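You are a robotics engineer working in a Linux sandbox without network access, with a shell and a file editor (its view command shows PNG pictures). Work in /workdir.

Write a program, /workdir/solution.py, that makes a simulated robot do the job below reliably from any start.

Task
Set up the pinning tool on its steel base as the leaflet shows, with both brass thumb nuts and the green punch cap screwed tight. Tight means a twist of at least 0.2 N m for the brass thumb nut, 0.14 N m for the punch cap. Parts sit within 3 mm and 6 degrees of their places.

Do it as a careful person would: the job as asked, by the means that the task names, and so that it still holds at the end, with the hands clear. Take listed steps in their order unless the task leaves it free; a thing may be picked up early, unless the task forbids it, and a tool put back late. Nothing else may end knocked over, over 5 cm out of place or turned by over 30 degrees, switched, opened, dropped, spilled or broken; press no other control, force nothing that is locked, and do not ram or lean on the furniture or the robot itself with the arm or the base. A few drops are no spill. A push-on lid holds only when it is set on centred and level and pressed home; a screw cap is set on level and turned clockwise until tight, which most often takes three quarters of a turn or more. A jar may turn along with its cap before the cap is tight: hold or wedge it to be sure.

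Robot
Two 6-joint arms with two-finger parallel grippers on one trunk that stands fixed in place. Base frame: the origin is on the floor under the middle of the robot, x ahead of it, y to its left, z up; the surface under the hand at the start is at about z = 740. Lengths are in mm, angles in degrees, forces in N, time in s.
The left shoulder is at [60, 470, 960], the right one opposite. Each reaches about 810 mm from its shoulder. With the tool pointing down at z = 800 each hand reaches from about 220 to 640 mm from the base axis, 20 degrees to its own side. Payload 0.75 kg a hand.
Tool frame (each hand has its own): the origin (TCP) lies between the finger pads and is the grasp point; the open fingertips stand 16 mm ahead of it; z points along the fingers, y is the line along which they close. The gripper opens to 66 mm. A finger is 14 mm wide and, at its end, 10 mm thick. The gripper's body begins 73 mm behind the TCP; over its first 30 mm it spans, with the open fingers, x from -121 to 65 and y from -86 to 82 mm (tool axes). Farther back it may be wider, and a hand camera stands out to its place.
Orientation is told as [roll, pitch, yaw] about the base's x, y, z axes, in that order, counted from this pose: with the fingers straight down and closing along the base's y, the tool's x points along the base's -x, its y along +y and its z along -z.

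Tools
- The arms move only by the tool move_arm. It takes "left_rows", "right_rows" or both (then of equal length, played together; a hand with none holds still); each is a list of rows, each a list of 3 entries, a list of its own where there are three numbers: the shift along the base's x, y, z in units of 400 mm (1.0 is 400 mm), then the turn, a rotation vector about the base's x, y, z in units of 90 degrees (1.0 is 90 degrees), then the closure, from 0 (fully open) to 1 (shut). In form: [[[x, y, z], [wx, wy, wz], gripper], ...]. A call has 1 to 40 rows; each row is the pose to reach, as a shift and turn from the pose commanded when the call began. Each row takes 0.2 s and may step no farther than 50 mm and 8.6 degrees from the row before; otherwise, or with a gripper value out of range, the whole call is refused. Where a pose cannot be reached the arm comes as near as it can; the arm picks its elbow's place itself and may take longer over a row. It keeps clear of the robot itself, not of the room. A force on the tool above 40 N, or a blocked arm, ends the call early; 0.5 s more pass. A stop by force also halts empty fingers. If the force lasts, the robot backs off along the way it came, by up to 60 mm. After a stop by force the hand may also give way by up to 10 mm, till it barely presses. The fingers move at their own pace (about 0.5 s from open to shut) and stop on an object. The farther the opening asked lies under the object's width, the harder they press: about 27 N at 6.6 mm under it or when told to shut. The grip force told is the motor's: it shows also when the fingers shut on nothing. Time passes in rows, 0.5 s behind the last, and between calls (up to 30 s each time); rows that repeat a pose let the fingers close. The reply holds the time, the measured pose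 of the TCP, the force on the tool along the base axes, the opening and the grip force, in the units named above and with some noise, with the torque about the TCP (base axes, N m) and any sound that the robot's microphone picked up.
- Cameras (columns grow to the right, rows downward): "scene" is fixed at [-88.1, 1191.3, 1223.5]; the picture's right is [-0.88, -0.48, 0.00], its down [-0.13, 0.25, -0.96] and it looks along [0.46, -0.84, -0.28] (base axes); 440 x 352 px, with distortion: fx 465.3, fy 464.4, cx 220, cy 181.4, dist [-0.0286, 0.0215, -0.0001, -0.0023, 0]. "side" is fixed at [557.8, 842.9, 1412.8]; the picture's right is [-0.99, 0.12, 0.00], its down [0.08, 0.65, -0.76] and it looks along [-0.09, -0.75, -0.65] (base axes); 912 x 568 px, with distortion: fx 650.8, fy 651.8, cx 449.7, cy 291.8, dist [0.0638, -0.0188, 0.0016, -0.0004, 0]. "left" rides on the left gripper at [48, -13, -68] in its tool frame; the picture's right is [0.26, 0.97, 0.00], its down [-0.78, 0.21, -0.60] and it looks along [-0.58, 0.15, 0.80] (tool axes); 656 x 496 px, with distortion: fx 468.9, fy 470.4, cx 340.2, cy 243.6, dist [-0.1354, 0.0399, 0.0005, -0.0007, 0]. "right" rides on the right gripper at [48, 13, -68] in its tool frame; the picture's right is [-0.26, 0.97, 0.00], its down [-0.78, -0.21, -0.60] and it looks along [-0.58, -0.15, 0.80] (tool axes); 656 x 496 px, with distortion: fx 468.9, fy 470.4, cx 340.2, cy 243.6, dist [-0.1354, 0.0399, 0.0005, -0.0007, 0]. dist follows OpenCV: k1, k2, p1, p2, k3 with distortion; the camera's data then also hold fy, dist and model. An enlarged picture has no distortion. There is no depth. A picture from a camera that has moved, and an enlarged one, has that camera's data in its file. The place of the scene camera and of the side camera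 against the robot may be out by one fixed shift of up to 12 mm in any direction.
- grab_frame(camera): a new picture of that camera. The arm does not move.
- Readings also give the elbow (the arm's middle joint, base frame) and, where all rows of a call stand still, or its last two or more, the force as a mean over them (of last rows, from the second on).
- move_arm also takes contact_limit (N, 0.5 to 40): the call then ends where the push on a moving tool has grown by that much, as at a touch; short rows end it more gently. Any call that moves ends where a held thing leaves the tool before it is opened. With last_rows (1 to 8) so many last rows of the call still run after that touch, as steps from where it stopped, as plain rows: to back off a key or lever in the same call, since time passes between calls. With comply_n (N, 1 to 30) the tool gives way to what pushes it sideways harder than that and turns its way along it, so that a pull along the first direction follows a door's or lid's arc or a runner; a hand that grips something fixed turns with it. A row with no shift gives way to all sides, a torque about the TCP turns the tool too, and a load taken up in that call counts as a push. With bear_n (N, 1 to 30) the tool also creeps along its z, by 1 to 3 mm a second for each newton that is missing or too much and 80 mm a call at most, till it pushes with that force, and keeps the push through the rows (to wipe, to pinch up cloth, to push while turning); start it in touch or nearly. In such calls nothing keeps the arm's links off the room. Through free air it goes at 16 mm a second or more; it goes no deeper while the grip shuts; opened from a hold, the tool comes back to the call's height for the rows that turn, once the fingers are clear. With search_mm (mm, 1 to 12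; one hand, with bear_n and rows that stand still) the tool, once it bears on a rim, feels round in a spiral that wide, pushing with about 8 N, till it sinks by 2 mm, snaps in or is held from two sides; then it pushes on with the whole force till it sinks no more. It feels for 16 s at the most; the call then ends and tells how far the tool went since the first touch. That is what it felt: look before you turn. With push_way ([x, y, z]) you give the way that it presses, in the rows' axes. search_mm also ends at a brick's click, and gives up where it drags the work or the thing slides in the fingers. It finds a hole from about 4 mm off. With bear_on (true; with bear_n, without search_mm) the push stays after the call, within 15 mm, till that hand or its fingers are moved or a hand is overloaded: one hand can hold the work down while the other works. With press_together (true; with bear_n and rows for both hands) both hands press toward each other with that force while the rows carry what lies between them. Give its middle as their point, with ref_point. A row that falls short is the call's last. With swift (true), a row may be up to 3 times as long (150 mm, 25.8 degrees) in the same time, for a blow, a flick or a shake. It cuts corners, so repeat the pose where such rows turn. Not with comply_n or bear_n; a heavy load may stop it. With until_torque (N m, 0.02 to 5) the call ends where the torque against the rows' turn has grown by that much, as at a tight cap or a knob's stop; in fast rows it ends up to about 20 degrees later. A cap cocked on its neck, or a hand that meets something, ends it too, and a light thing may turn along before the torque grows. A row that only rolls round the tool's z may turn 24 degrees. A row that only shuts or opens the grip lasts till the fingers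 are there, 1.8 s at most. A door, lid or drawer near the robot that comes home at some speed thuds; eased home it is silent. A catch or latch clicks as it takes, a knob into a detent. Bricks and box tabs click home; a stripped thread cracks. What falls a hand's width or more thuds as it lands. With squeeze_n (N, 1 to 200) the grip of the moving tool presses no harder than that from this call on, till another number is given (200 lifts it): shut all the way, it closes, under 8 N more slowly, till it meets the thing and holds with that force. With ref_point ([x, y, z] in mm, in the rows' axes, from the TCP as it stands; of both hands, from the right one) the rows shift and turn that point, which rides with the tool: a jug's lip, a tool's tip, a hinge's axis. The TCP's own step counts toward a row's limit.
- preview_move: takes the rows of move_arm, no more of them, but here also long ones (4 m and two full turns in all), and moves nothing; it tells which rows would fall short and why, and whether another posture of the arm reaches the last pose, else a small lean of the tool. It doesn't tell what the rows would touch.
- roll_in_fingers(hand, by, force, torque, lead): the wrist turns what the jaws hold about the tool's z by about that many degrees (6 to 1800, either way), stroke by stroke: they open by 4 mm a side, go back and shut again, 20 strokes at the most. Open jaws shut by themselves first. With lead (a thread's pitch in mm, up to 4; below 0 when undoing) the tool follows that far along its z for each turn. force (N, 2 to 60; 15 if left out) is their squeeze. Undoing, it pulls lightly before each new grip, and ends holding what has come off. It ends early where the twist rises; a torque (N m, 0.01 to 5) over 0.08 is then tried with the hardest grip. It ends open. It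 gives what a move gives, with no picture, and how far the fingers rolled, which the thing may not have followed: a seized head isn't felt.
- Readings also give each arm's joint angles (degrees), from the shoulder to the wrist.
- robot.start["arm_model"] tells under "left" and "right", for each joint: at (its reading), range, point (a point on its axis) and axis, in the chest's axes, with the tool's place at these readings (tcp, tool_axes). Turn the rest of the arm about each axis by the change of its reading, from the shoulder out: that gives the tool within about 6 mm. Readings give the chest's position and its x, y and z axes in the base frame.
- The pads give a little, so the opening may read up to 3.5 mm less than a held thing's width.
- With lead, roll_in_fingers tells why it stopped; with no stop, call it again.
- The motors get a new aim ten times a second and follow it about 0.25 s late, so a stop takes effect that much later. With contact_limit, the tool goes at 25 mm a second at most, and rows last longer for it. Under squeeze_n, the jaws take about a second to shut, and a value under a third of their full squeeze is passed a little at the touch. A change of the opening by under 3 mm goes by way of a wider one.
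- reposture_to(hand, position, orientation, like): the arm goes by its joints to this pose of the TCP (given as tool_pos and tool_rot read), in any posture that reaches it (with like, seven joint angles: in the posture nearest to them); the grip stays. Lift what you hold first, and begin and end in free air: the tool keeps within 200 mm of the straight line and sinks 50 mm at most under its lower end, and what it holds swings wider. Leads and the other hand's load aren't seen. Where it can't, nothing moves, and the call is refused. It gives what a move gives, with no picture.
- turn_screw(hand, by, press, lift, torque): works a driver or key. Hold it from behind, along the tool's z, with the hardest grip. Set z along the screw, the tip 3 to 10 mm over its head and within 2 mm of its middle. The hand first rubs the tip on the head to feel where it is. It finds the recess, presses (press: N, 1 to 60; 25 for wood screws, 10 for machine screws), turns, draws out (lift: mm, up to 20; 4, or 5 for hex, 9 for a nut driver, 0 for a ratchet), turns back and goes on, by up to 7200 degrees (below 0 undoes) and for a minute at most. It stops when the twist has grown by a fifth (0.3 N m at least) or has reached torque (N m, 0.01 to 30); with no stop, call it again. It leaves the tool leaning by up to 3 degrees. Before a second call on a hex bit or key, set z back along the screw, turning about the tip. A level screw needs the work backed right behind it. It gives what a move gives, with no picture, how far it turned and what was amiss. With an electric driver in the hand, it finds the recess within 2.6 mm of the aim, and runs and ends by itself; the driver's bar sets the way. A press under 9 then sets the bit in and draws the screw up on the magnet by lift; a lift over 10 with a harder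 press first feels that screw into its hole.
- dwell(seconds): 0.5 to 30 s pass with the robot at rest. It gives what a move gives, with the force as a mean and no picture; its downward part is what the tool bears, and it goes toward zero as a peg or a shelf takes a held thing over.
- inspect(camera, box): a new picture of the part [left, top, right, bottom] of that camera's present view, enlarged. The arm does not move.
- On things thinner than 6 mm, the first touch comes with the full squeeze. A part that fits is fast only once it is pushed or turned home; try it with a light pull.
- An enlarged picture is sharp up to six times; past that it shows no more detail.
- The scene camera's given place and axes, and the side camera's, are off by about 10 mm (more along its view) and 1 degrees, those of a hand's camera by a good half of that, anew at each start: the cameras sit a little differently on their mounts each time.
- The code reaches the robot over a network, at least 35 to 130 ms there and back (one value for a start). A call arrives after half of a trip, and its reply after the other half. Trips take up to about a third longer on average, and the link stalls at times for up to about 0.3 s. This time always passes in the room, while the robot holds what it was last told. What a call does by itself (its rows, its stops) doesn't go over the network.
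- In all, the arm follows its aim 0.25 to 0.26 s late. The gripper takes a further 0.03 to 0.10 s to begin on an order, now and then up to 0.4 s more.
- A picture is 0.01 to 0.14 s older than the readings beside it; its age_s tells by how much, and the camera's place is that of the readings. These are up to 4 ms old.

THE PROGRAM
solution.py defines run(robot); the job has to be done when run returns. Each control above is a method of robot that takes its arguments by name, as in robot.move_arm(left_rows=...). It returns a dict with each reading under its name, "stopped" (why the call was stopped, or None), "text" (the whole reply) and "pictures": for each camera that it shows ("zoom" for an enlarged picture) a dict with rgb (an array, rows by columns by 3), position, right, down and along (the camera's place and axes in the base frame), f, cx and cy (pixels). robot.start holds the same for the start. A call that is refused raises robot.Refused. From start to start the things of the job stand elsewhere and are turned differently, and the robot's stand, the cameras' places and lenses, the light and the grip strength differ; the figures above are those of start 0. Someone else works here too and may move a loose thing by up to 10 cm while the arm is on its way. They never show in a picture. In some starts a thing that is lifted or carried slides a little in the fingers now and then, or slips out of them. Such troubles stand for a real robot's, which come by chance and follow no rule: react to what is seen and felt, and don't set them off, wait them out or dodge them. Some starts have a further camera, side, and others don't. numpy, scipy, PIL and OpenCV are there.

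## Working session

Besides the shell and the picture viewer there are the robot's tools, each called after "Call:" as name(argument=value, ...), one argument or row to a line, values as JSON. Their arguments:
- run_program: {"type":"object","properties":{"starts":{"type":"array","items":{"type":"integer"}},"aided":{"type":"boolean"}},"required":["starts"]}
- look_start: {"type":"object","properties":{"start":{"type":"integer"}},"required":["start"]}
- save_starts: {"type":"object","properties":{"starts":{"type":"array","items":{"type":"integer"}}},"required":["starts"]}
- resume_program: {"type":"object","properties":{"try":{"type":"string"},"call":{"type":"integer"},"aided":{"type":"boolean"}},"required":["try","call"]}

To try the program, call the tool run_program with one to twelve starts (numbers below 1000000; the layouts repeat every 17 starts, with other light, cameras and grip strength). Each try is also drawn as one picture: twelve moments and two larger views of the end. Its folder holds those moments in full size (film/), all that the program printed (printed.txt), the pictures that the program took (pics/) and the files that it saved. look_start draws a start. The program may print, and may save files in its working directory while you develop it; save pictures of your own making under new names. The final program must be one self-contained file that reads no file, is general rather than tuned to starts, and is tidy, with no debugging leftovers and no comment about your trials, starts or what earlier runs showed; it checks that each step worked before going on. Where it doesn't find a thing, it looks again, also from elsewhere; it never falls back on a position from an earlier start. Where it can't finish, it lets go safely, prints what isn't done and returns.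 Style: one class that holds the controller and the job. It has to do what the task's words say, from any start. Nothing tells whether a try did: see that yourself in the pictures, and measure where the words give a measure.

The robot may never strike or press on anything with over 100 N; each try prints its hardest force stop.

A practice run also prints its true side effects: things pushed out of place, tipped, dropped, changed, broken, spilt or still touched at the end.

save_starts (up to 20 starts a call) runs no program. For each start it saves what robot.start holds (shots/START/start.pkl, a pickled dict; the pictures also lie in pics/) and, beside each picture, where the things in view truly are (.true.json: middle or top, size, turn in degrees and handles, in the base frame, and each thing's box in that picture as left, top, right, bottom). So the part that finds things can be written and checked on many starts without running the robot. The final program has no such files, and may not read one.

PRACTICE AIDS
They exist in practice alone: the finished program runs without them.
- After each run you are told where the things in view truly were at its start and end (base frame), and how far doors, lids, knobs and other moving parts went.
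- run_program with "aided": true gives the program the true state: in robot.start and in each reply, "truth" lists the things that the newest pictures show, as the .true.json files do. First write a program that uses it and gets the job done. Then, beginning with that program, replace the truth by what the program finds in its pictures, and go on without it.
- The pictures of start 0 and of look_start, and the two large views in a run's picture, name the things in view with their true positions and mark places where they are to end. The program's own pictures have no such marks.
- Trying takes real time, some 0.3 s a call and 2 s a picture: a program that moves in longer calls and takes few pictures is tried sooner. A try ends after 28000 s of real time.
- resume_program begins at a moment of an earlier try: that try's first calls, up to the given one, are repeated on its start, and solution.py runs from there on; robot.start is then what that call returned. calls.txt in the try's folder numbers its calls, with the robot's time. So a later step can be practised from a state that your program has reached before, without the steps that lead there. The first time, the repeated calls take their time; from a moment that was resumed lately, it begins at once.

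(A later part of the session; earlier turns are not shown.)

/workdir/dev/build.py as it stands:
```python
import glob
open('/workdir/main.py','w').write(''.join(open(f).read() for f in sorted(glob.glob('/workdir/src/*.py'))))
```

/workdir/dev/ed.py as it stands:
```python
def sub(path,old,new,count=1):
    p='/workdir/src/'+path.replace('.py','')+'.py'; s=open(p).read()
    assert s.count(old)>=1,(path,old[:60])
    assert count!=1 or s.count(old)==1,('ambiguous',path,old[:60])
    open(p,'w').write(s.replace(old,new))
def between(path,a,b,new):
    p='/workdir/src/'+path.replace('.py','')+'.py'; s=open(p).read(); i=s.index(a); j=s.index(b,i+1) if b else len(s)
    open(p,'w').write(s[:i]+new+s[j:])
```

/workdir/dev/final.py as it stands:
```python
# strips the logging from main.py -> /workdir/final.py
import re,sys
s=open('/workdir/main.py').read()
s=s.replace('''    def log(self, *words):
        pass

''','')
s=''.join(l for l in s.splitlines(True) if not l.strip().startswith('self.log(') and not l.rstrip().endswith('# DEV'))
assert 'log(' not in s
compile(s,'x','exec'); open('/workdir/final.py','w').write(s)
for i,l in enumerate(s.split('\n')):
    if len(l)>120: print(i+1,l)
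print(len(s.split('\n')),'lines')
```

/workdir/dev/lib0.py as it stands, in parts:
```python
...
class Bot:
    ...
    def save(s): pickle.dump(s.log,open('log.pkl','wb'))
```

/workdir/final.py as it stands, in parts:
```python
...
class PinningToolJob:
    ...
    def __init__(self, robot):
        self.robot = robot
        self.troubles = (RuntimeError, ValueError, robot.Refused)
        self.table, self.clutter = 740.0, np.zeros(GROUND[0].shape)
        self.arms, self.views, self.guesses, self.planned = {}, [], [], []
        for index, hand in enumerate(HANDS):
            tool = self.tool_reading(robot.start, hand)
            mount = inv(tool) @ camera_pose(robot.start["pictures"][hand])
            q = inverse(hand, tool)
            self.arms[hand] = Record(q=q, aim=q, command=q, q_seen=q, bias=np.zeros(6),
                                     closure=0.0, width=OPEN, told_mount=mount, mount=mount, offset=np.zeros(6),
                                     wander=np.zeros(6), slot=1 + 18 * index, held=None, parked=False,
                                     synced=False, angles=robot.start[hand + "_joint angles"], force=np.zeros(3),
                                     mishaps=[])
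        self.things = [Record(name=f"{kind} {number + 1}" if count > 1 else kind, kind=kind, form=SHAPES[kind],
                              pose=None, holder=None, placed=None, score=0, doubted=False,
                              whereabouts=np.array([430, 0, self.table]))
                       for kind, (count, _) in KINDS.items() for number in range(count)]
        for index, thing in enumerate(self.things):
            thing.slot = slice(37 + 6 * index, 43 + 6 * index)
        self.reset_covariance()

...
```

```bash
cd /workdir/dev; cat > e1.py <<'E'
from ed import *
sub('d_job','self.troubles = (RuntimeError, ValueError, robot.Refused)','self.troubles = (RuntimeError, ValueError, ArithmeticError, LookupError, cv2.error, robot.Refused)')
E
python3 e1.py; cd ..; python3 dev/build.py; python3 dev/final.py; cp final.py dev/final_v2.py; cp final.py solution.py; python3 -c "import solution"
```

```text
2036 lines
```

Call:
run_program(
  starts=[106,107,108,109,110,111,112,113,114,115,116,117],
)

```text
start 106: the program ran to its end; ended at 1440 s after 686 calls; force stops 0; side effects: none; picture: runs/033_start106/film.png
truly, at the start (base frame, mm): tool base middle [361.0, 10.0, 768.0], turned 170.0 degrees; nest block middle [333.0, -172.0, 746.0], turned -60.0 degrees; anvil bush middle [346.0, 326.0, 752.0], turned -137.0 degrees; strap clamp middle [611.0, -182.0, 744.0], turned -71.0 degrees; guide pillar middle [526.0, 368.0, 788.0], turned -90.0 degrees; die spring middle [562.0, 258.0, 760.0], turned 161.0 degrees; strap clamp middle [508.0, -118.0, 744.0], turned -12.0 degrees; guide pillar middle [526.0, 252.0, 788.0], turned -90.0 degrees; die spring middle [411.0, 427.0, 760.0], turned -89.0 degrees; top bar middle [515.0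, 59.0, 752.0], turned -74.0 degrees; punch middle [397.0, 175.0, 746.0], turned 29.0 degrees; brass thumb nut middle [508.0, 177.0, 747.0], turned 0.0 degrees; brass thumb nut middle [293.0, 196.0, 747.0], turned 36.0 degrees; punch cap middle [713.0, 358.0, 757.0], turned -77.0 degrees; white plug middle [412.0, -309.0, 746.0], turned -180.0 degrees; blue plug middle [340.0, -321.0, 746.0], turned 0.0 degrees
truly, at the end (base frame, mm): tool base middle [360.0, 13.0, 768.0], turned 170.0 degrees; nest block middle [360.0, 16.0, 766.0], turned 170.0 degrees; anvil bush middle [358.0, 0.0, 772.0], turned -148.0 degrees; strap clamp middle [309.0, 45.0, 776.0], turned -10.0 degrees; guide pillar middle [422.0, -22.0, 788.0], turned -134.0 degrees; die spring middle [289.0, 5.0, 780.0], turned 74.0 degrees; strap clamp middle [418.0, 25.0, 776.0], turned -10.0 degrees; guide pillar middle [289.0, 5.0, 788.0], turned 158.0 degrees; die spring middle [422.0, -21.0, 780.0], turned -141.0 degrees; top bar middle [355.0, -8.0, 812.0], turned 168.0 degrees; punch middle [357.0, 0.0, 812.0], turned -44.0 degrees; brass thumb nut middle [309.0, 45.0, 788.0], turned -25.0 degrees; brass thumb nut middle [419.0, 25.0, 788.0], turned 20.0 degrees; punch cap middle [357.0, 0.0, 832.0], turned -87.0 degrees; red plug middle [375.0, -333.0, 746.0], turned 0.0 degrees; blue plug middle [340.0, -321.0, 746.0], turned 0.0 degrees

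start 107: the program ran to its end; ended at 1531 s after 734 calls; force stops 0; side effects: none; picture: runs/033_start107/film.png
truly, at the start (base frame, mm): tool base middle [427.0, 35.0, 768.0], turned -101.0 degrees; nest block middle [565.0, 26.0, 746.0], turned -144.0 degrees; anvil bush middle [483.0, 354.0, 752.0], turned 57.0 degrees; strap clamp middle [473.0, -107.0, 744.0], turned -38.0 degrees; guide pillar middle [576.0, 418.0, 788.0], turned -90.0 degrees; die spring middle [509.0, 239.0, 760.0], turned 73.0 degrees; strap clamp middle [330.0, 145.0, 744.0], turned 95.0 degrees; guide pillar middle [576.0, 302.0, 788.0], turned -90.0 degrees; die spring middle [443.0, 496.0, 760.0], turned 116.0 degrees; top bar middle [621.0, -167.0, 752.0], turned -158.0 degrees; punch middle [376.0, 212.0, 746.0], turned 160.0 degrees; brass thumb nut middle [331.0, 299.0, 747.0], turned 120.0 degrees; brass thumb nut middle [433.0, 236.0, 747.0], turned -5.0 degrees; punch cap middle [388.0, 354.0, 757.0], turned -176.0 degrees; yellow plug middle [355.0, -259.0, 746.0], turned 0.0 degrees; blue plug middle [390.0, -271.0, 746.0], turned 0.0 degrees
truly, at the end (base frame, mm): tool base middle [424.0, 35.0, 768.0], turned -101.0 degrees; nest block middle [421.0, 36.0, 766.0], turned -101.0 degrees; anvil bush middle [438.0, 32.0, 772.0], turned 17.0 degrees; strap clamp middle [392.0, -16.0, 776.0], turned 78.0 degrees; guide pillar middle [432.0, -36.0, 788.0], turned -136.0 degrees; die spring middle [460.0, 97.0, 780.0], turned 103.0 degrees; strap clamp middle [414.0, 94.0, 776.0], turned 78.0 degrees; guide pillar middle [460.0, 97.0, 788.0], turned -92.0 degrees; die spring middle [432.0, -36.0, 780.0], turned 17.0 degrees; top bar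 middle [446.0, 30.0, 812.0], turned -103.0 degrees; punch middle [438.0, 32.0, 812.0], turned 121.0 degrees; brass thumb nut middle [414.0, 94.0, 788.0], turned 38.0 degrees; brass thumb nut middle [392.0, -15.0, 788.0], turned -67.0 degrees; punch cap middle [438.0, 32.0, 832.0], turned 162.0 degrees; jack board middle [285.0, 785.0, 748.0], turned -98.0 degrees; blue plug middle [390.0, -271.0, 746.0], turned 0.0 degrees

start 108: the program ran to its end; ended at 1321 s after 646 calls; force stops 0; side effects: none; picture: runs/033_start108/film.png
truly, at the start (base frame, mm): tool base middle [383.0, 181.0, 768.0], turned -92.0 degrees; nest block middle [415.0, 9.0, 746.0], turned 71.0 degrees; anvil bush middle [266.0, 223.0, 752.0], turned 118.0 degrees; strap clamp middle [526.0, -175.0, 744.0], turned -92.0 degrees; guide pillar middle [526.0, 418.0, 788.0], turned -90.0 degrees; die spring middle [344.0, 333.0, 760.0], turned -2.0 degrees; strap clamp middle [338.0, 36.0, 744.0], turned 92.0 degrees; guide pillar middle [526.0, 302.0, 788.0], turned -90.0 degrees; die spring middle [536.0, 486.0, 760.0], turned -131.0 degrees; top bar middle [515.0, -5.0, 752.0], turned 102.0 degrees; punch middle [314.0, 412.0, 746.0], turned 145.0 degrees; brass thumb nut middle [428.0, 463.0, 747.0], turned 132.0 degrees; brass thumb nut middle [399.0, 342.0, 747.0], turned 145.0 degrees; punch cap middle [460.0, 347.0, 757.0], turned 21.0 degrees; yellow plug middle [305.0, -259.0, 746.0], turned 0.0 degrees; blue plug middle [340.0, -271.0, 746.0], turned 0.0 degrees
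truly, at the end (base frame, mm): tool base middle [381.0, 183.0, 768.0], turned -92.0 degrees; nest block middle [378.0, 184.0, 766.0], turned -92.0 degrees; anvil bush middle [396.0, 183.0, 772.0], turned 115.0 degrees; strap clamp middle [357.0, 129.0, 776.0], turned -93.0 degrees; guide pillar middle [407.0, 251.0, 788.0], turned -98.0 degrees; die spring middle [407.0, 251.0, 780.0], turned 41.0 degrees; strap clamp middle [362.0, 240.0, 776.0], turned 87.0 degrees; guide pillar middle [399.0, 115.0, 788.0], turned -95.0 degrees; die spring middle [399.0, 115.0, 780.0], turned 137.0 degrees; top bar middle [403.0, 183.0, 812.0], turned -94.0 degrees; punch middle [396.0, 183.0, 812.0], turned -80.0 degrees; brass thumb nut middle [362.0, 240.0, 788.0], turned -38.0 degrees; brass thumb nut middle [357.0, 128.0, 788.0], turned -41.0 degrees; punch cap middle [395.0, 184.0, 832.0], turned -69.0 degrees; jack board middle [235.0, 785.0, 748.0], turned -98.0 degrees; red plug middle [375.0, -283.0, 746.0], turned 0.0 degrees

start 109: the program ran to its end; ended at 1464 s after 743 calls; force stops 0; side effects: none; picture: runs/033_start109/film.png
truly, at the start (base frame, mm): tool base middle [511.0, 83.0, 768.0], turned -92.0 degrees; nest block middle [518.0, -252.0, 746.0], turned -45.0 degrees; anvil bush middle [420.0, 181.0, 752.0], turned 127.0 degrees; strap clamp middle [396.0, -73.0, 744.0], turned -39.0 degrees; guide pillar middle [626.0, 318.0, 788.0], turned -90.0 degrees; die spring middle [540.0, 289.0, 760.0], turned -101.0 degrees; strap clamp middle [421.0, -201.0, 744.0], turned -77.0 degrees; guide pillar middle [626.0, 202.0, 788.0], turned -90.0 degrees; die spring middle [548.0, 217.0, 760.0], turned -143.0 degrees;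 top bar middle [551.0, -148.0, 752.0], turned 174.0 degrees; punch middle [768.0, 359.0, 746.0], turned -121.0 degrees; brass thumb nut middle [635.0, -37.0, 747.0], turned 57.0 degrees; brass thumb nut middle [493.0, 218.0, 747.0], turned 177.0 degrees; punch cap middle [610.0, 27.0, 757.0], turned 71.0 degrees; yellow plug middle [405.0, -359.0, 746.0], turned 0.0 degrees; blue plug middle [440.0, -371.0, 746.0], turned 0.0 degrees
truly, at the end (base frame, mm): tool base middle [510.0, 86.0, 768.0], turned -92.0 degrees; nest block middle [506.0, 86.0, 766.0], turned -92.0 degrees; anvil bush middle [523.0, 85.0, 772.0], turned 126.0 degrees; strap clamp middle [490.0, 142.0, 776.0], turned -92.0 degrees; guide pillar middle [535.0, 153.0, 788.0], turned -80.0 degrees; die spring middle [535.0, 153.0, 780.0], turned -55.0 degrees; strap clamp middle [486.0, 31.0, 776.0], turned 88.0 degrees; guide pillar middle [528.0, 17.0, 788.0], turned -104.0 degrees; die spring middle [528.0, 17.0, 780.0], turned -144.0 degrees; top bar middle [531.0, 85.0, 812.0], turned -94.0 degrees; punch middle [523.0, 85.0, 812.0], turned 100.0 degrees; brass thumb nut middle [486.0, 30.0, 788.0], turned 49.0 degrees; brass thumb nut middle [489.0, 142.0, 788.0], turned 121.0 degrees; punch cap middle [523.0, 86.0, 832.0], turned 158.0 degrees; jack board middle [335.0, 685.0, 748.0], turned -98.0 degrees; yellow plug middle [405.0, -359.0, 746.0], turned 0.0 degrees
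truly, parts that move: brown mailer right inner wall turns from 90 (shut) to 0 (open) degrees: 0 at the start, 0 to 0 on the way, 0 at the end

start 110: the program ran to its end; ended at 1390 s after 704 calls; force stops 0; side effects: none; picture: runs/033_start110/film.png
truly, at the start (base frame, mm): tool base middle [386.0, 78.0, 768.0], turned -18.0 degrees; nest block middle [339.0, -87.0, 746.0], turned 57.0 degrees; anvil bush middle [379.0, 206.0, 752.0], turned 51.0 degrees; strap clamp middle [526.0, 61.0, 744.0], turned -180.0 degrees; guide pillar middle [526.0, 368.0, 788.0], turned -90.0 degrees; die spring middle [410.0, 345.0, 760.0], turned -32.0 degrees; strap clamp middle [380.0, -189.0, 744.0], turned -124.0 degrees; guide pillar middle [526.0, 252.0, 788.0], turned -90.0 degrees; die spring middle [463.0, 336.0, 760.0], turned 147.0 degrees; top bar middle [496.0, -184.0, 752.0], turned -108.0 degrees; punch middle [337.0, 337.0, 746.0], turned -82.0 degrees; brass thumb nut middle [307.0, 195.0, 747.0], turned -157.0 degrees; brass thumb nut middle [438.0, 226.0, 747.0], turned -74.0 degrees; punch cap middle [378.0, 268.0, 757.0], turned 179.0 degrees; yellow plug middle [305.0, -309.0, 746.0], turned 0.0 degrees; blue plug middle [340.0, -321.0, 746.0], turned 0.0 degrees
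truly, at the end (base frame, mm): tool base middle [385.0, 80.0, 768.0], turned -18.0 degrees; nest block middle [384.0, 77.0, 766.0], turned -18.0 degrees; anvil bush middle [390.0, 93.0, 772.0], turned 48.0 degrees; strap clamp middle [325.0, 77.0, 776.0], turned 162.0 degrees; guide pillar middle [456.0, 79.0, 788.0], turned 173.0 degrees; die spring middle [327.0, 123.0, 780.0], turned -82.0 degrees; strap clamp middle [431.0, 42.0, 776.0], turned -18.0 degrees; guide pillar middle [327.0, 123.0, 788.0], turned -164.0 degrees; die spring middle [456.0, 79.0, 780.0], turned 157.0 degrees; top bar middle [391.0, 101.0, 812.0], turned -20.0 degrees; punch middle [388.0, 94.0, 812.0], turned 124.0 degrees; brass thumb nut middle [325.0, 77.0, 788.0], turned -167.0 degrees; brass thumb nut middle [431.0, 41.0, 788.0], turned -121.0 degrees; punch cap middle [388.0, 94.0, 832.0], turned 167.0 degrees; jack board middle [235.0, 735.0, 748.0], turned -98.0 degrees; red plug middle [375.0, -333.0, 746.0], turned 0.0 degrees

start 111: the program ran to its end; ended at 1343 s after 639 calls; force stops 0; side effects: none; picture: runs/033_start111/film.png
truly, at the start (base frame, mm): tool base middle [450.0, 126.0, 768.0], turned -86.0 degrees; nest block middle [398.0, -57.0, 746.0], turned 90.0 degrees; anvil bush middle [347.0, 191.0, 752.0], turned 128.0 degrees; strap clamp middle [384.0, -242.0, 744.0], turned 8.0 degrees; guide pillar middle [576.0, 368.0, 788.0], turned -90.0 degrees; die spring middle [461.0, 295.0, 760.0], turned -178.0 degrees; strap clamp middle [362.0, 40.0, 744.0], turned -88.0 degrees; guide pillar middle [576.0, 252.0, 788.0], turned -90.0 degrees; die spring middle [417.0, 279.0, 760.0], turned 107.0 degrees; top bar middle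 [550.0, -72.0, 752.0], turned -179.0 degrees; punch middle [533.0, 428.0, 746.0], turned -92.0 degrees; brass thumb nut middle [561.0, 127.0, 747.0], turned -102.0 degrees; brass thumb nut middle [422.0, 339.0, 747.0], turned -85.0 degrees; punch cap middle [325.0, -28.0, 757.0], turned 126.0 degrees; yellow plug middle [355.0, -309.0, 746.0], turned 0.0 degrees; blue plug middle [390.0, -321.0, 746.0], turned 0.0 degrees
truly, at the end (base frame, mm): tool base middle [447.0, 128.0, 768.0], turned -86.0 degrees; nest block middle [444.0, 128.0, 766.0], turned -86.0 degrees; anvil bush middle [461.0, 129.0, 772.0], turned 133.0 degrees; strap clamp middle [429.0, 71.0, 776.0], turned -85.0 degrees; guide pillar middle [465.0, 198.0, 788.0], turned -83.0 degrees; die spring middle [465.0, 198.0, 780.0], turned -140.0 degrees; strap clamp middle [421.0, 182.0, 776.0], turned -86.0 degrees; guide pillar middle [472.0, 62.0, 788.0], turned -119.0 degrees; die spring middle [472.0, 62.0, 780.0], turned 97.0 degrees; top bar middle [469.0, 131.0, 812.0], turned -88.0 degrees; punch middle [461.0, 130.0, 812.0], turned 166.0 degrees; brass thumb nut middle [429.0, 71.0, 788.0], turned -149.0 degrees; brass thumb nut middle [421.0, 183.0, 788.0], turned -140.0 degrees; punch cap middle [461.0, 130.0, 832.0], turned 135.0 degrees; jack board middle [285.0, 735.0, 748.0], turned -98.0 degrees; yellow plug middle [355.0, -309.0, 746.0], turned 0.0 degrees

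start 112: the program ran to its end; ended at 1585 s after 734 calls; force stops 0; side effects: none; picture: runs/033_start112/film.png
truly, at the start (base frame, mm): tool base middle [367.0, 96.0, 768.0], turned -100.0 degrees; nest block middle [437.0, -180.0, 746.0], turned -75.0 degrees; anvil bush middle [514.0, 263.0, 752.0], turned 161.0 degrees; strap clamp middle [357.0, -240.0, 744.0], turned -116.0 degrees; guide pillar middle [576.0, 318.0, 788.0], turned -90.0 degrees; die spring middle [520.0, 393.0, 760.0], turned -169.0 degrees; strap clamp middle [391.0, -85.0, 744.0], turned -1.0 degrees; guide pillar middle [576.0, 202.0, 788.0], turned -90.0 degrees; die spring middle [466.0, 132.0, 760.0], turned -145.0 degrees; top bar middle [533.0, -42.0, 752.0], turned 84.0 degrees; punch middle [454.0, 273.0, 746.0], turned 90.0 degrees; brass thumb nut middle [541.0, 106.0, 747.0], turned -120.0 degrees; brass thumb nut middle [488.0, 203.0, 747.0], turned 175.0 degrees; punch cap middle [343.0, 348.0, 757.0], turned 14.0 degrees; yellow plug middle [355.0, -359.0, 746.0], turned 0.0 degrees; blue plug middle [390.0, -371.0, 746.0], turned 0.0 degrees
truly, at the end (base frame, mm): tool base middle [365.0, 99.0, 768.0], turned -101.0 degrees; nest block middle [362.0, 100.0, 766.0], turned -100.0 degrees; anvil bush middle [379.0, 97.0, 772.0], turned 120.0 degrees; strap clamp middle [355.0, 158.0, 776.0], turned 79.0 degrees; guide pillar middle [401.0, 161.0, 788.0], turned -90.0 degrees; die spring middle [373.0, 28.0, 780.0], turned 169.0 degrees; strap clamp middle [334.0, 49.0, 776.0], turned -101.0 degrees; guide pillar middle [373.0, 28.0, 788.0], turned -92.0 degrees; die spring middle [401.0, 161.0, 780.0], turned -140.0 degrees; top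 bar middle [387.0, 94.0, 812.0], turned -103.0 degrees; punch middle [379.0, 96.0, 812.0], turned -50.0 degrees; brass thumb nut middle [333.0, 49.0, 788.0], turned 106.0 degrees; brass thumb nut middle [354.0, 159.0, 788.0], turned 127.0 degrees; punch cap middle [379.0, 96.0, 832.0], turned -75.0 degrees; jack board middle [285.0, 685.0, 748.0], turned -98.0 degrees; yellow plug middle [355.0, -359.0, 746.0], turned 0.0 degrees
truly, parts that move: brown mailer right inner wall turns from 90 (shut) to 0 (open) degrees: 0 at the start, 0 to 0 on the way, 0 at the end

start 113: the program ran to its end; ended at 1490 s after 729 calls; force stops 0; side effects: none; picture: runs/033_start113/film.png
truly, at the start (base frame, mm): tool base middle [385.0, 136.0, 768.0], turned -78.0 degrees; nest block middle [413.0, -121.0, 746.0], turned -125.0 degrees; anvil bush middle [359.0, 293.0, 752.0], turned 13.0 degrees; strap clamp middle [357.0, -13.0, 744.0], turned 48.0 degrees; guide pillar middle [526.0, 368.0, 788.0], turned -90.0 degrees; die spring middle [293.0, 310.0, 760.0], turned 66.0 degrees; strap clamp middle [440.0, -2.0, 744.0], turned -150.0 degrees; guide pillar middle [526.0, 252.0, 788.0], turned -90.0 degrees; die spring middle [432.0, 416.0, 760.0], turned 37.0 degrees; top bar middle [568.0, -237.0, 752.0], turned 6.0 degrees; punch middle [277.0, 161.0, 746.0], turned -27.0 degrees; brass thumb nut middle [591.0, 398.0, 747.0], turned -161.0 degrees; brass thumb nut middle [659.0, -141.0, 747.0], turned 6.0 degrees; punch cap middle [428.0, 350.0, 757.0], turned 74.0 degrees; white plug middle [412.0, -309.0, 746.0], turned -180.0 degrees; green plug middle [445.0, -321.0, 746.0], turned 0.0 degrees
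truly, at the end (base frame, mm): tool base middle [383.0, 138.0, 768.0], turned -79.0 degrees; nest block middle [380.0, 137.0, 766.0], turned -79.0 degrees; anvil bush middle [397.0, 140.0, 772.0], turned 9.0 degrees; strap clamp middle [352.0, 189.0, 776.0], turned 101.0 degrees; guide pillar middle [416.0, 76.0, 788.0], turned -91.0 degrees; die spring middle [417.0, 76.0, 780.0], turned 77.0 degrees; strap clamp middle [372.0, 79.0, 776.0], turned -79.0 degrees; guide pillar middle [393.0, 210.0, 788.0], turned -68.0 degrees; die spring middle [393.0, 210.0, 780.0], turned 62.0 degrees; top bar middle [405.0, 143.0, 812.0], turned -81.0 degrees; punch middle [397.0, 141.0, 812.0], turned 159.0 degrees; brass thumb nut middle [351.0, 189.0, 788.0], turned 99.0 degrees; brass thumb nut middle [372.0, 79.0, 788.0], turned 11.0 degrees; punch cap middle [397.0, 141.0, 832.0], turned 61.0 degrees; red plug middle [375.0, -333.0, 746.0], turned 0.0 degrees; blue plug middle [340.0, -321.0, 746.0], turned 0.0 degrees

start 114: the program ran to its end; ended at 1548 s after 759 calls; force stops 0; side effects: none; picture: runs/033_start114/film.png
truly, at the start (base frame, mm): tool base middle [376.0, 272.0, 768.0], turned 169.0 degrees; nest block middle [302.0, 80.0, 746.0], turned 79.0 degrees; anvil bush middle [399.0, 513.0, 752.0], turned -140.0 degrees; strap clamp middle [405.0, -173.0, 744.0], turned 146.0 degrees; guide pillar middle [526.0, 418.0, 788.0], turned -90.0 degrees; die spring middle [446.0, 446.0, 760.0], turned -84.0 degrees; strap clamp middle [558.0, -137.0, 744.0], turned 10.0 degrees; guide pillar middle [526.0, 302.0, 788.0], turned -90.0 degrees; die spring middle [412.0, 45.0, 760.0], turned 100.0 degrees; top bar middle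 [504.0, -3.0, 752.0], turned 82.0 degrees; punch middle [424.0, 392.0, 746.0], turned 95.0 degrees; brass thumb nut middle [405.0, 103.0, 747.0], turned 55.0 degrees; brass thumb nut middle [413.0, -93.0, 747.0], turned 116.0 degrees; punch cap middle [372.0, 172.0, 757.0], turned 87.0 degrees; yellow plug middle [305.0, -259.0, 746.0], turned 0.0 degrees; blue plug middle [340.0, -271.0, 746.0], turned 0.0 degrees
truly, at the end (base frame, mm): tool base middle [375.0, 274.0, 768.0], turned 170.0 degrees; nest block middle [376.0, 277.0, 766.0], turned 169.0 degrees; anvil bush middle [373.0, 260.0, 772.0], turned -106.0 degrees; strap clamp middle [324.0, 306.0, 776.0], turned -11.0 degrees; guide pillar middle [437.0, 239.0, 788.0], turned -159.0 degrees; die spring middle [304.0, 266.0, 780.0], turned 0.0 degrees; strap clamp middle [433.0, 286.0, 776.0], turned 170.0 degrees; guide pillar middle [304.0, 266.0, 788.0], turned -179.0 degrees; die spring middle [437.0, 240.0, 780.0], turned 87.0 degrees; top bar middle [370.0, 253.0, 812.0], turned 168.0 degrees; punch middle [372.0, 261.0, 812.0], turned -180.0 degrees; brass thumb nut middle [434.0, 286.0, 788.0], turned 66.0 degrees; brass thumb nut middle [324.0, 306.0, 788.0], turned -47.0 degrees; punch cap middle [372.0, 261.0, 832.0], turned 119.0 degrees; jack board middle [235.0, 785.0, 748.0], turned -98.0 degrees; red plug middle [375.0, -283.0, 746.0], turned 0.0 degrees

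start 115: the program ran to its end; ended at 1403 s after 673 calls; force stops 0; side effects: none; picture: runs/033_start115/film.png
truly, at the start (base frame, mm): tool base middle [406.0, 30.0, 768.0], turned -94.0 degrees; nest block middle [342.0, -271.0, 746.0], turned 147.0 degrees; anvil bush middle [548.0, -20.0, 752.0], turned -52.0 degrees; strap clamp middle [381.0, -123.0, 744.0], turned -112.0 degrees; guide pillar middle [526.0, 268.0, 788.0], turned -90.0 degrees; die spring middle [462.0, 174.0, 760.0], turned -9.0 degrees; strap clamp middle [622.0, -238.0, 744.0], turned -7.0 degrees; guide pillar middle [526.0, 152.0, 788.0], turned -90.0 degrees; die spring middle [554.0, 38.0, 760.0], turned 89.0 degrees; top bar middle [504.0, -184.0, 752.0], turned 101.0 degrees; punch middle [374.0, 259.0, 746.0], turned -170.0 degrees; brass thumb nut middle [303.0, 34.0, 747.0], turned 93.0 degrees; brass thumb nut middle [368.0, 188.0, 747.0], turned -155.0 degrees; punch cap middle [454.0, 260.0, 757.0], turned -33.0 degrees; white plug middle [412.0, -409.0, 746.0], turned -180.0 degrees; green plug middle [445.0, -421.0, 746.0], turned 0.0 degrees
truly, at the end (base frame, mm): tool base middle [404.0, 30.0, 768.0], turned -94.0 degrees; nest block middle [401.0, 30.0, 766.0], turned -94.0 degrees; anvil bush middle [418.0, 29.0, 772.0], turned -42.0 degrees; strap clamp middle [378.0, -24.0, 776.0], turned -94.0 degrees; guide pillar middle [432.0, 97.0, 788.0], turned -83.0 degrees; die spring middle [432.0, 97.0, 780.0], turned -7.0 degrees; strap clamp middle [386.0, 87.0, 776.0], turned 86.0 degrees; guide pillar middle [420.0, -39.0, 788.0], turned -107.0 degrees; die spring middle [420.0, -39.0, 780.0], turned 87.0 degrees; top bar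 middle [426.0, 30.0, 812.0], turned -95.0 degrees; punch middle [418.0, 30.0, 812.0], turned 113.0 degrees; brass thumb nut middle [378.0, -24.0, 788.0], turned 40.0 degrees; brass thumb nut middle [386.0, 87.0, 788.0], turned 134.0 degrees; punch cap middle [418.0, 30.0, 832.0], turned -120.0 degrees; jack board middle [235.0, 635.0, 748.0], turned -98.0 degrees; blue plug middle [340.0, -421.0, 746.0], turned 0.0 degrees
truly, parts that move: brown mailer right inner wall turns from 90 (shut) to 0 (open) degrees: 0 at the start, 0 to 0 on the way, 0 at the end

start 116: the program ran to its end; ended at 1508 s after 762 calls; force stops 0; side effects: none; picture: runs/033_start116/film.png
truly, at the start (base frame, mm): tool base middle [433.0, -40.0, 768.0], turned -100.0 degrees; nest block middle [584.0, -3.0, 746.0], turned -8.0 degrees; anvil bush middle [493.0, 101.0, 752.0], turned 145.0 degrees; strap clamp middle [335.0, -191.0, 744.0], turned -93.0 degrees; guide pillar middle [576.0, 268.0, 788.0], turned -90.0 degrees; die spring middle [430.0, 287.0, 760.0], turned 144.0 degrees; strap clamp middle [408.0, -228.0, 744.0], turned 109.0 degrees; guide pillar middle [576.0, 152.0, 788.0], turned -90.0 degrees; die spring middle [358.0, 97.0, 760.0], turned 21.0 degrees; top bar middle [583.0, -295.0, 752.0], turned 103.0 degrees; punch middle [378.0, 183.0, 746.0], turned 97.0 degrees; brass thumb nut middle [542.0, 71.0, 747.0], turned 9.0 degrees; brass thumb nut middle [596.0, -86.0, 747.0], turned -79.0 degrees; punch cap middle [477.0, 182.0, 757.0], turned 127.0 degrees; white plug middle [462.0, -409.0, 746.0], turned -180.0 degrees; red plug middle [425.0, -433.0, 746.0], turned 0.0 degrees
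truly, at the end (base frame, mm): tool base middle [431.0, -41.0, 768.0], turned -100.0 degrees; nest block middle [428.0, -40.0, 766.0], turned -101.0 degrees; anvil bush middle [445.0, -44.0, 772.0], turned 136.0 degrees; strap clamp middle [419.0, 18.0, 776.0], turned -100.0 degrees; guide pillar middle [466.0, 22.0, 788.0], turned -92.0 degrees; die spring middle [440.0, -112.0, 780.0], turned -106.0 degrees; strap clamp middle [400.0, -92.0, 776.0], turned 80.0 degrees; guide pillar middle [440.0, -112.0, 788.0], turned -111.0 degrees; die spring middle [465.0, 22.0, 780.0], turned 56.0 degrees; top bar middle [453.0, -46.0, 812.0], turned -101.0 degrees; punch middle [445.0, -44.0, 812.0], turned -17.0 degrees; brass thumb nut middle [420.0, 18.0, 788.0], turned -67.0 degrees; brass thumb nut middle [400.0, -92.0, 788.0], turned -92.0 degrees; punch cap middle [445.0, -44.0, 832.0], turned 107.0 degrees; jack board middle [285.0, 635.0, 748.0], turned -98.0 degrees; yellow plug middle [355.0, -409.0, 746.0], turned 0.0 degrees
truly, parts that move: brown mailer right inner wall turns from 90 (shut) to 0 (open) degrees: 0 at the start, 0 to 0 on the way, 0 at the end

start 117: the program ran to its end; ended at 1390 s after 642 calls; force stops 0; side effects: none; picture: runs/033_start117/film.png
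truly, at the start (base frame, mm): tool base middle [327.0, 57.0, 768.0], turned 88.0 degrees; nest block middle [343.0, -189.0, 746.0], turned -148.0 degrees; anvil bush middle [619.0, 322.0, 752.0], turned -135.0 degrees; strap clamp middle [500.0, -2.0, 744.0], turned 157.0 degrees; guide pillar middle [526.0, 268.0, 788.0], turned -90.0 degrees; die spring middle [370.0, 308.0, 760.0], turned -127.0 degrees; strap clamp middle [489.0, -99.0, 744.0], turned -152.0 degrees; guide pillar middle [526.0, 152.0, 788.0], turned -90.0 degrees; die spring middle [586.0, 238.0, 760.0], turned 96.0 degrees; top bar middle [549.0, -293.0, 752.0], turned -2.0 degrees; punch middle [555.0, 68.0, 746.0], turned 96.0 degrees; brass thumb nut middle [446.0, 63.0, 747.0], turned -145.0 degrees; brass thumb nut middle [391.0, 198.0, 747.0], turned -100.0 degrees; punch cap middle [444.0, 219.0, 757.0], turned 11.0 degrees; white plug middle [412.0, -409.0, 746.0], turned -180.0 degrees; green plug middle [445.0, -421.0, 746.0], turned 0.0 degrees
truly, at the end (base frame, mm): tool base middle [325.0, 58.0, 768.0], turned 88.0 degrees; nest block middle [328.0, 58.0, 766.0], turned 87.0 degrees; anvil bush middle [311.0, 59.0, 772.0], turned 177.0 degrees; strap clamp middle [349.0, 113.0, 776.0], turned 87.0 degrees; guide pillar middle [300.0, -8.0, 788.0], turned -83.0 degrees; die spring middle [300.0, -8.0, 780.0], turned 127.0 degrees; strap clamp middle [345.0, 1.0, 776.0], turned -93.0 degrees; guide pillar middle [307.0, 128.0, 788.0], turned -81.0 degrees; die spring middle [307.0, 128.0, 780.0], turned 79.0 degrees; top bar middle [303.0, 60.0, 812.0], turned 87.0 degrees; punch middle [311.0, 60.0, 812.0], turned -38.0 degrees; brass thumb nut middle [345.0, 1.0, 788.0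], turned 121.0 degrees; brass thumb nut middle [350.0, 113.0, 788.0], turned 165.0 degrees; punch cap middle [311.0, 60.0, 832.0], turned -20.0 degrees; jack board middle [235.0, 635.0, 748.0], turned -98.0 degrees; blue plug middle [340.0, -421.0, 746.0], turned 0.0 degrees
truly, parts that move: brown mailer right inner wall turns from 90 (shut) to 0 (open) degrees: 0 at the start, 0 to 0 on the way, 0 at the end
```

```bash
cd /workdir; cmp solution.py final.py && echo same; wc -l solution.py; ls runs | tail -15; ls runs/033_start106; for d in runs/033_start*; do echo "== $d: $(wc -l < $d/calls.txt) calls; printed: $(cat $d/printed.txt | head -5)"; done
```

```text
same
2035 solution.py
032_start97
032_start98
032_start99
033_start106
033_start107
033_start108
033_start109
033_start110
033_start111
033_start112
033_start113
033_start114
033_start115
033_start116
033_start117
calls.txt
film
film.png
pics
printed.txt
solution.py
== runs/033_start106: 686 calls; printed: 
== runs/033_start107: 734 calls; printed: 
== runs/033_start108: 646 calls; printed: 
== runs/033_start109: 743 calls; printed: 
== runs/033_start110: 704 calls; printed: 
== runs/033_start111: 639 calls; printed: 
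== runs/033_start112: 734 calls; printed: 
== runs/033_start113: 729 calls; printed: 
== runs/033_start114: 759 calls; printed: 
== runs/033_start115: 673 calls; printed: 
== runs/033_start116: 762 calls; printed: 
== runs/033_start117: 642 calls; printed: 
```

```bash
cd /workdir; head -30 runs/033_start106/calls.txt | cut -c1-260; echo; cat dev/slips.py | head -50; for d in runs/033_start*; do echo "== $d"; grep -ciE "left the tool|held thing|thud|slid|slip" $d/calls.txt; done
```

```text
1 2.0 s reposture_to
2 3.9 s reposture_to
3 7.2 s move_arm
4 7.3 s grab_frame
5 10.0 s move_arm
6 10.0 s grab_frame
7 13.3 s move_arm
8 13.4 s grab_frame
9 18.5 s move_arm
10 18.5 s grab_frame
11 21.4 s move_arm
12 21.5 s grab_frame
13 24.5 s move_arm
14 24.5 s grab_frame
15 27.3 s move_arm
16 27.4 s grab_frame
17 28.6 s move_arm
18 28.7 s grab_frame
19 35.4 s move_arm
20 38.8 s move_arm
21 38.9 s grab_frame
22 41.5 s move_arm
23 41.5 s grab_frame
24 45.1 s move_arm
25 45.2 s grab_frame
26 50.2 s move_arm
27 50.3 s grab_frame
28 53.1 s move_arm
29 53.2 s grab_frame
30 56.0 s move_arm

from off import *
import os,re
tot=0
for run in sorted(glob.glob('/workdir/runs/0[12]*_start*')):
    if not os.path.exists(run+'/log.pkl'): continue
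    try: L=readlog(run)
    except Exception as e: continue
    tot+=1
    log=open(run+'/log.txt').read()
    for i,d in enumerate(L):
        st=d.get('stopped') or ''
        c=d.get('ctl') or {}
        if 'held thing left' in st and c.get('held') and all(r[2]>.99 for r in d['kw'][c['hand']+'_rows']):
            h=c['hand']; kind=c['held'].split()[0]
            p=np.array(d[h+'_tool_pos']); p0=np.array(L[i-1][h+'_tool_pos']) if h+'_tool_pos' in L[i-1] else p
            tr=[t for e in L[i:i+3] for t in e.get('truth',[]) if NAME.get(t['name'])==kind]
            print(os.path.basename(run),d['n'],c['held'],re.search(r'row \d+',st).group(),'of',len(d['kw'][h+'_rows']),'from',p0.round(),'at',p.round(),{(tuple(t['centre']),t['tilt']) for t in tr})
print(tot)
== runs/033_start106
0
== runs/033_start107
0
== runs/033_start108
0
== runs/033_start109
0
== runs/033_start110
0
== runs/033_start111
0
== runs/033_start112
0
== runs/033_start113
0
== runs/033_start114
0
== runs/033_start115
0
== runs/033_start116
0
== runs/033_start117
0
```

View /workdir/runs/033_start106/film.png

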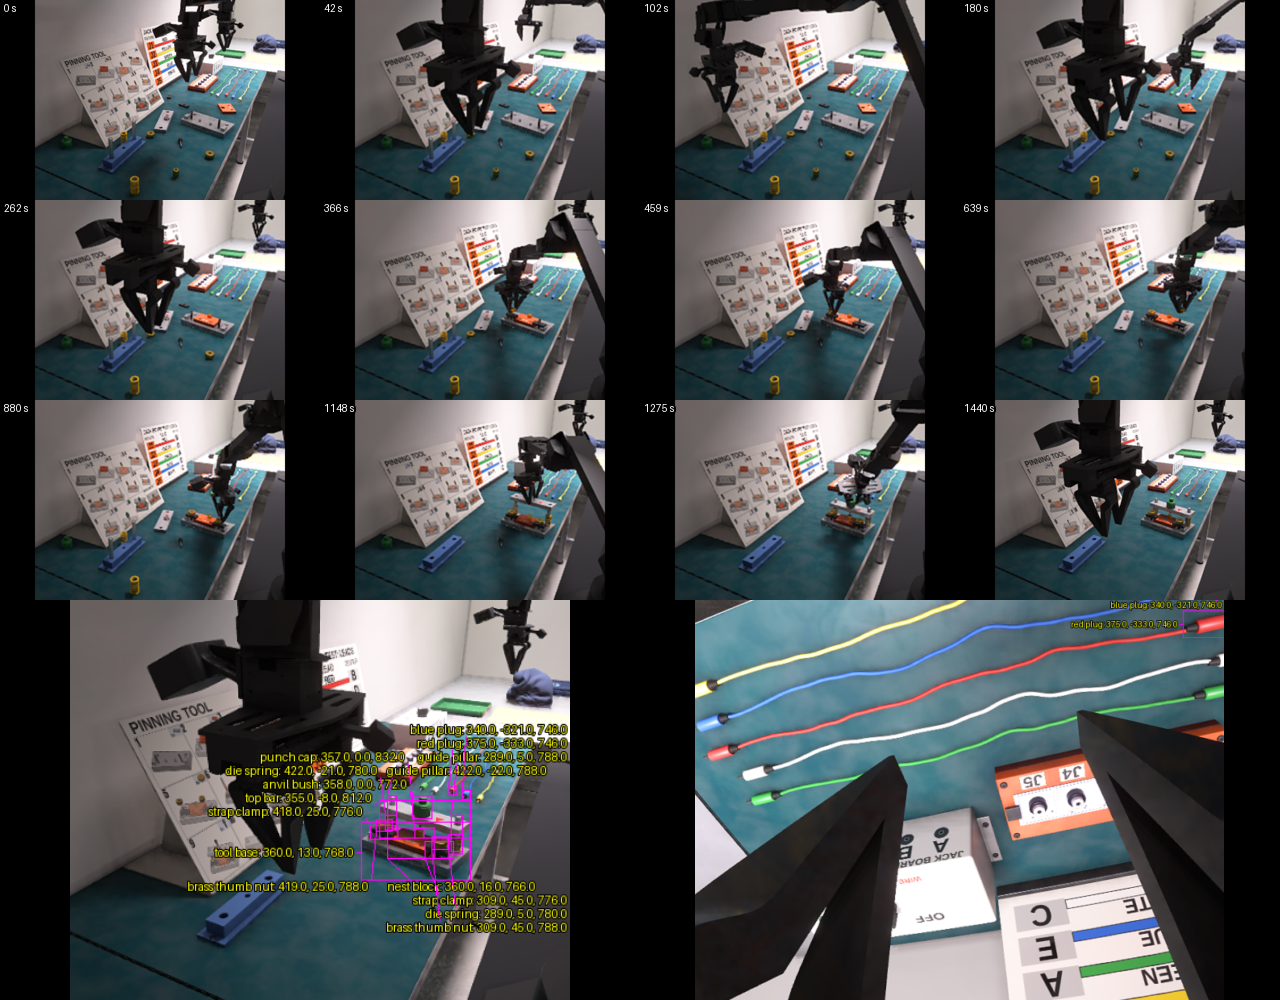

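```bash
cd /workdir; for d in runs/033_start* runs/032_start*; do echo "$d: calls $(wc -l < $d/calls.txt) time $(tail -1 $d/calls.txt | awk '{print $2}') pics $(ls $d/pics | grep -c png) :: $(awk '{print $4}' $d/calls.txt | sort | uniq -c | awk '{printf "%s=%s ",$2,$1}')"; done; ls runs/033_start106/film; ls runs/033_start106/pics | head; cat runs/033_start106/pics/$(ls runs/033_start106/pics | grep json | head -1)
```

```text
runs/033_start106: calls 686 time 1440.5 pics 120 :: grab_frame=116 move_arm=565 reposture_to=5 
runs/033_start107: calls 734 time 1530.7 pics 119 :: grab_frame=115 move_arm=612 reposture_to=7 
runs/033_start108: calls 646 time 1320.5 pics 100 :: grab_frame=96 move_arm=545 reposture_to=5 
runs/033_start109: calls 743 time 1463.8 pics 112 :: grab_frame=108 move_arm=630 reposture_to=5 
runs/033_start110: calls 704 time 1389.7 pics 105 :: grab_frame=101 move_arm=598 reposture_to=5 
runs/033_start111: calls 639 time 1343.2 pics 106 :: grab_frame=102 move_arm=532 reposture_to=5 
runs/033_start112: calls 734 time 1585.2 pics 120 :: grab_frame=116 move_arm=613 reposture_to=5 
runs/033_start113: calls 729 time 1490.3 pics 112 :: grab_frame=108 move_arm=616 reposture_to=5 
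runs/033_start114: calls 759 time 1547.7 pics 127 :: grab_frame=123 move_arm=631 reposture_to=5 
runs/033_start115: calls 673 time 1402.6 pics 108 :: grab_frame=104 move_arm=564 reposture_to=5 
runs/033_start116: calls 762 time 1507.8 pics 112 :: grab_frame=108 move_arm=649 reposture_to=5 
runs/033_start117: calls 642 time 1390.0 pics 103 :: grab_frame=99 move_arm=538 reposture_to=5 
runs/032_start100: calls 675 time 1355.2 pics 110 :: grab_frame=106 move_arm=564 reposture_to=5 
runs/032_start101: calls 695 time 1397.2 pics 111 :: grab_frame=107 move_arm=583 reposture_to=5 
runs/032_start102: calls 711 time 1408.2 pics 108 :: grab_frame=104 move_arm=602 reposture_to=5 
runs/032_start103: calls 748 time 1565.0 pics 141 :: grab_frame=137 move_arm=604 reposture_to=7 
runs/032_start104: calls 716 time 1483.4 pics 112 :: grab_frame=108 move_arm=602 reposture_to=6 
runs/032_start105: calls 715 time 1450.8 pics 122 :: grab_frame=118 move_arm=592 reposture_to=5 
runs/032_start94: calls 662 time 1325.1 pics 107 :: grab_frame=103 move_arm=554 reposture_to=5 
runs/032_start95: calls 672 time 1401.1 pics 103 :: grab_frame=99 move_arm=568 reposture_to=5 
runs/032_start96: calls 749 time 1471.1 pics 115 :: grab_frame=111 move_arm=633 reposture_to=5 
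runs/032_start97: calls 717 time 1519.5 pics 127 :: grab_frame=123 move_arm=589 reposture_to=5 
runs/032_start98: calls 656 time 1279.0 pics 102 :: grab_frame=98 move_arm=553 reposture_to=5 
runs/032_start99: calls 668 time 1348.6 pics 106 :: grab_frame=102 move_arm=560 reposture_to=6 
00_0s.png
01_42s.png
02_102s.png
03_180s.png
04_262s.png
05_366s.png
06_459s.png
07_639s.png
08_880s.png
09_1148s.png
10_1275s.png
11_1440s.png
000_left.json
000_left.png
000_right.json
000_right.png
000_scene.json
000_scene.png
000_side.json
000_side.png
005_left.json
005_left.png
{"position": [333.3, 160.0, 1052.0], "right": [-0.2519, 0.9676, 0.0192], "down": [0.7864, 0.1931, 0.5869], "along": [0.5641, 0.1629, -0.8095], "f": 468.9, "cx": 340.2, "cy": 243.6, "fy": 470.4, "dist": [-0.1354, 0.0399, 0.0005, -0.0007, 0], "model": "radial", "age_s": 0.106}
```

```bash
cd /workdir; cat > dev/ends.py <<'E'
import sys,glob
from PIL import Image, ImageDraw
runs=sorted(glob.glob('/workdir/runs/%s_start*'%sys.argv[1]),key=lambda r:int(r.split('start')[-1]))
W,H=440,352
M=Image.new('RGB',(W*4,H*3))
for i,r in enumerate(runs):
    f=sorted(glob.glob(r+'/film/*.png'))[-1]
    im=Image.open(f).convert('RGB').resize((W,H))
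    ImageDraw.Draw(im).text((4,4),r.split('/')[-1],fill=(255,255,0))
    M.paste(im,(W*(i%4),H*(i//4)))
M.save('/workdir/dev/ends_%s.png'%sys.argv[1])
E
python3 dev/ends.py 033
```

```text
(no output)
```

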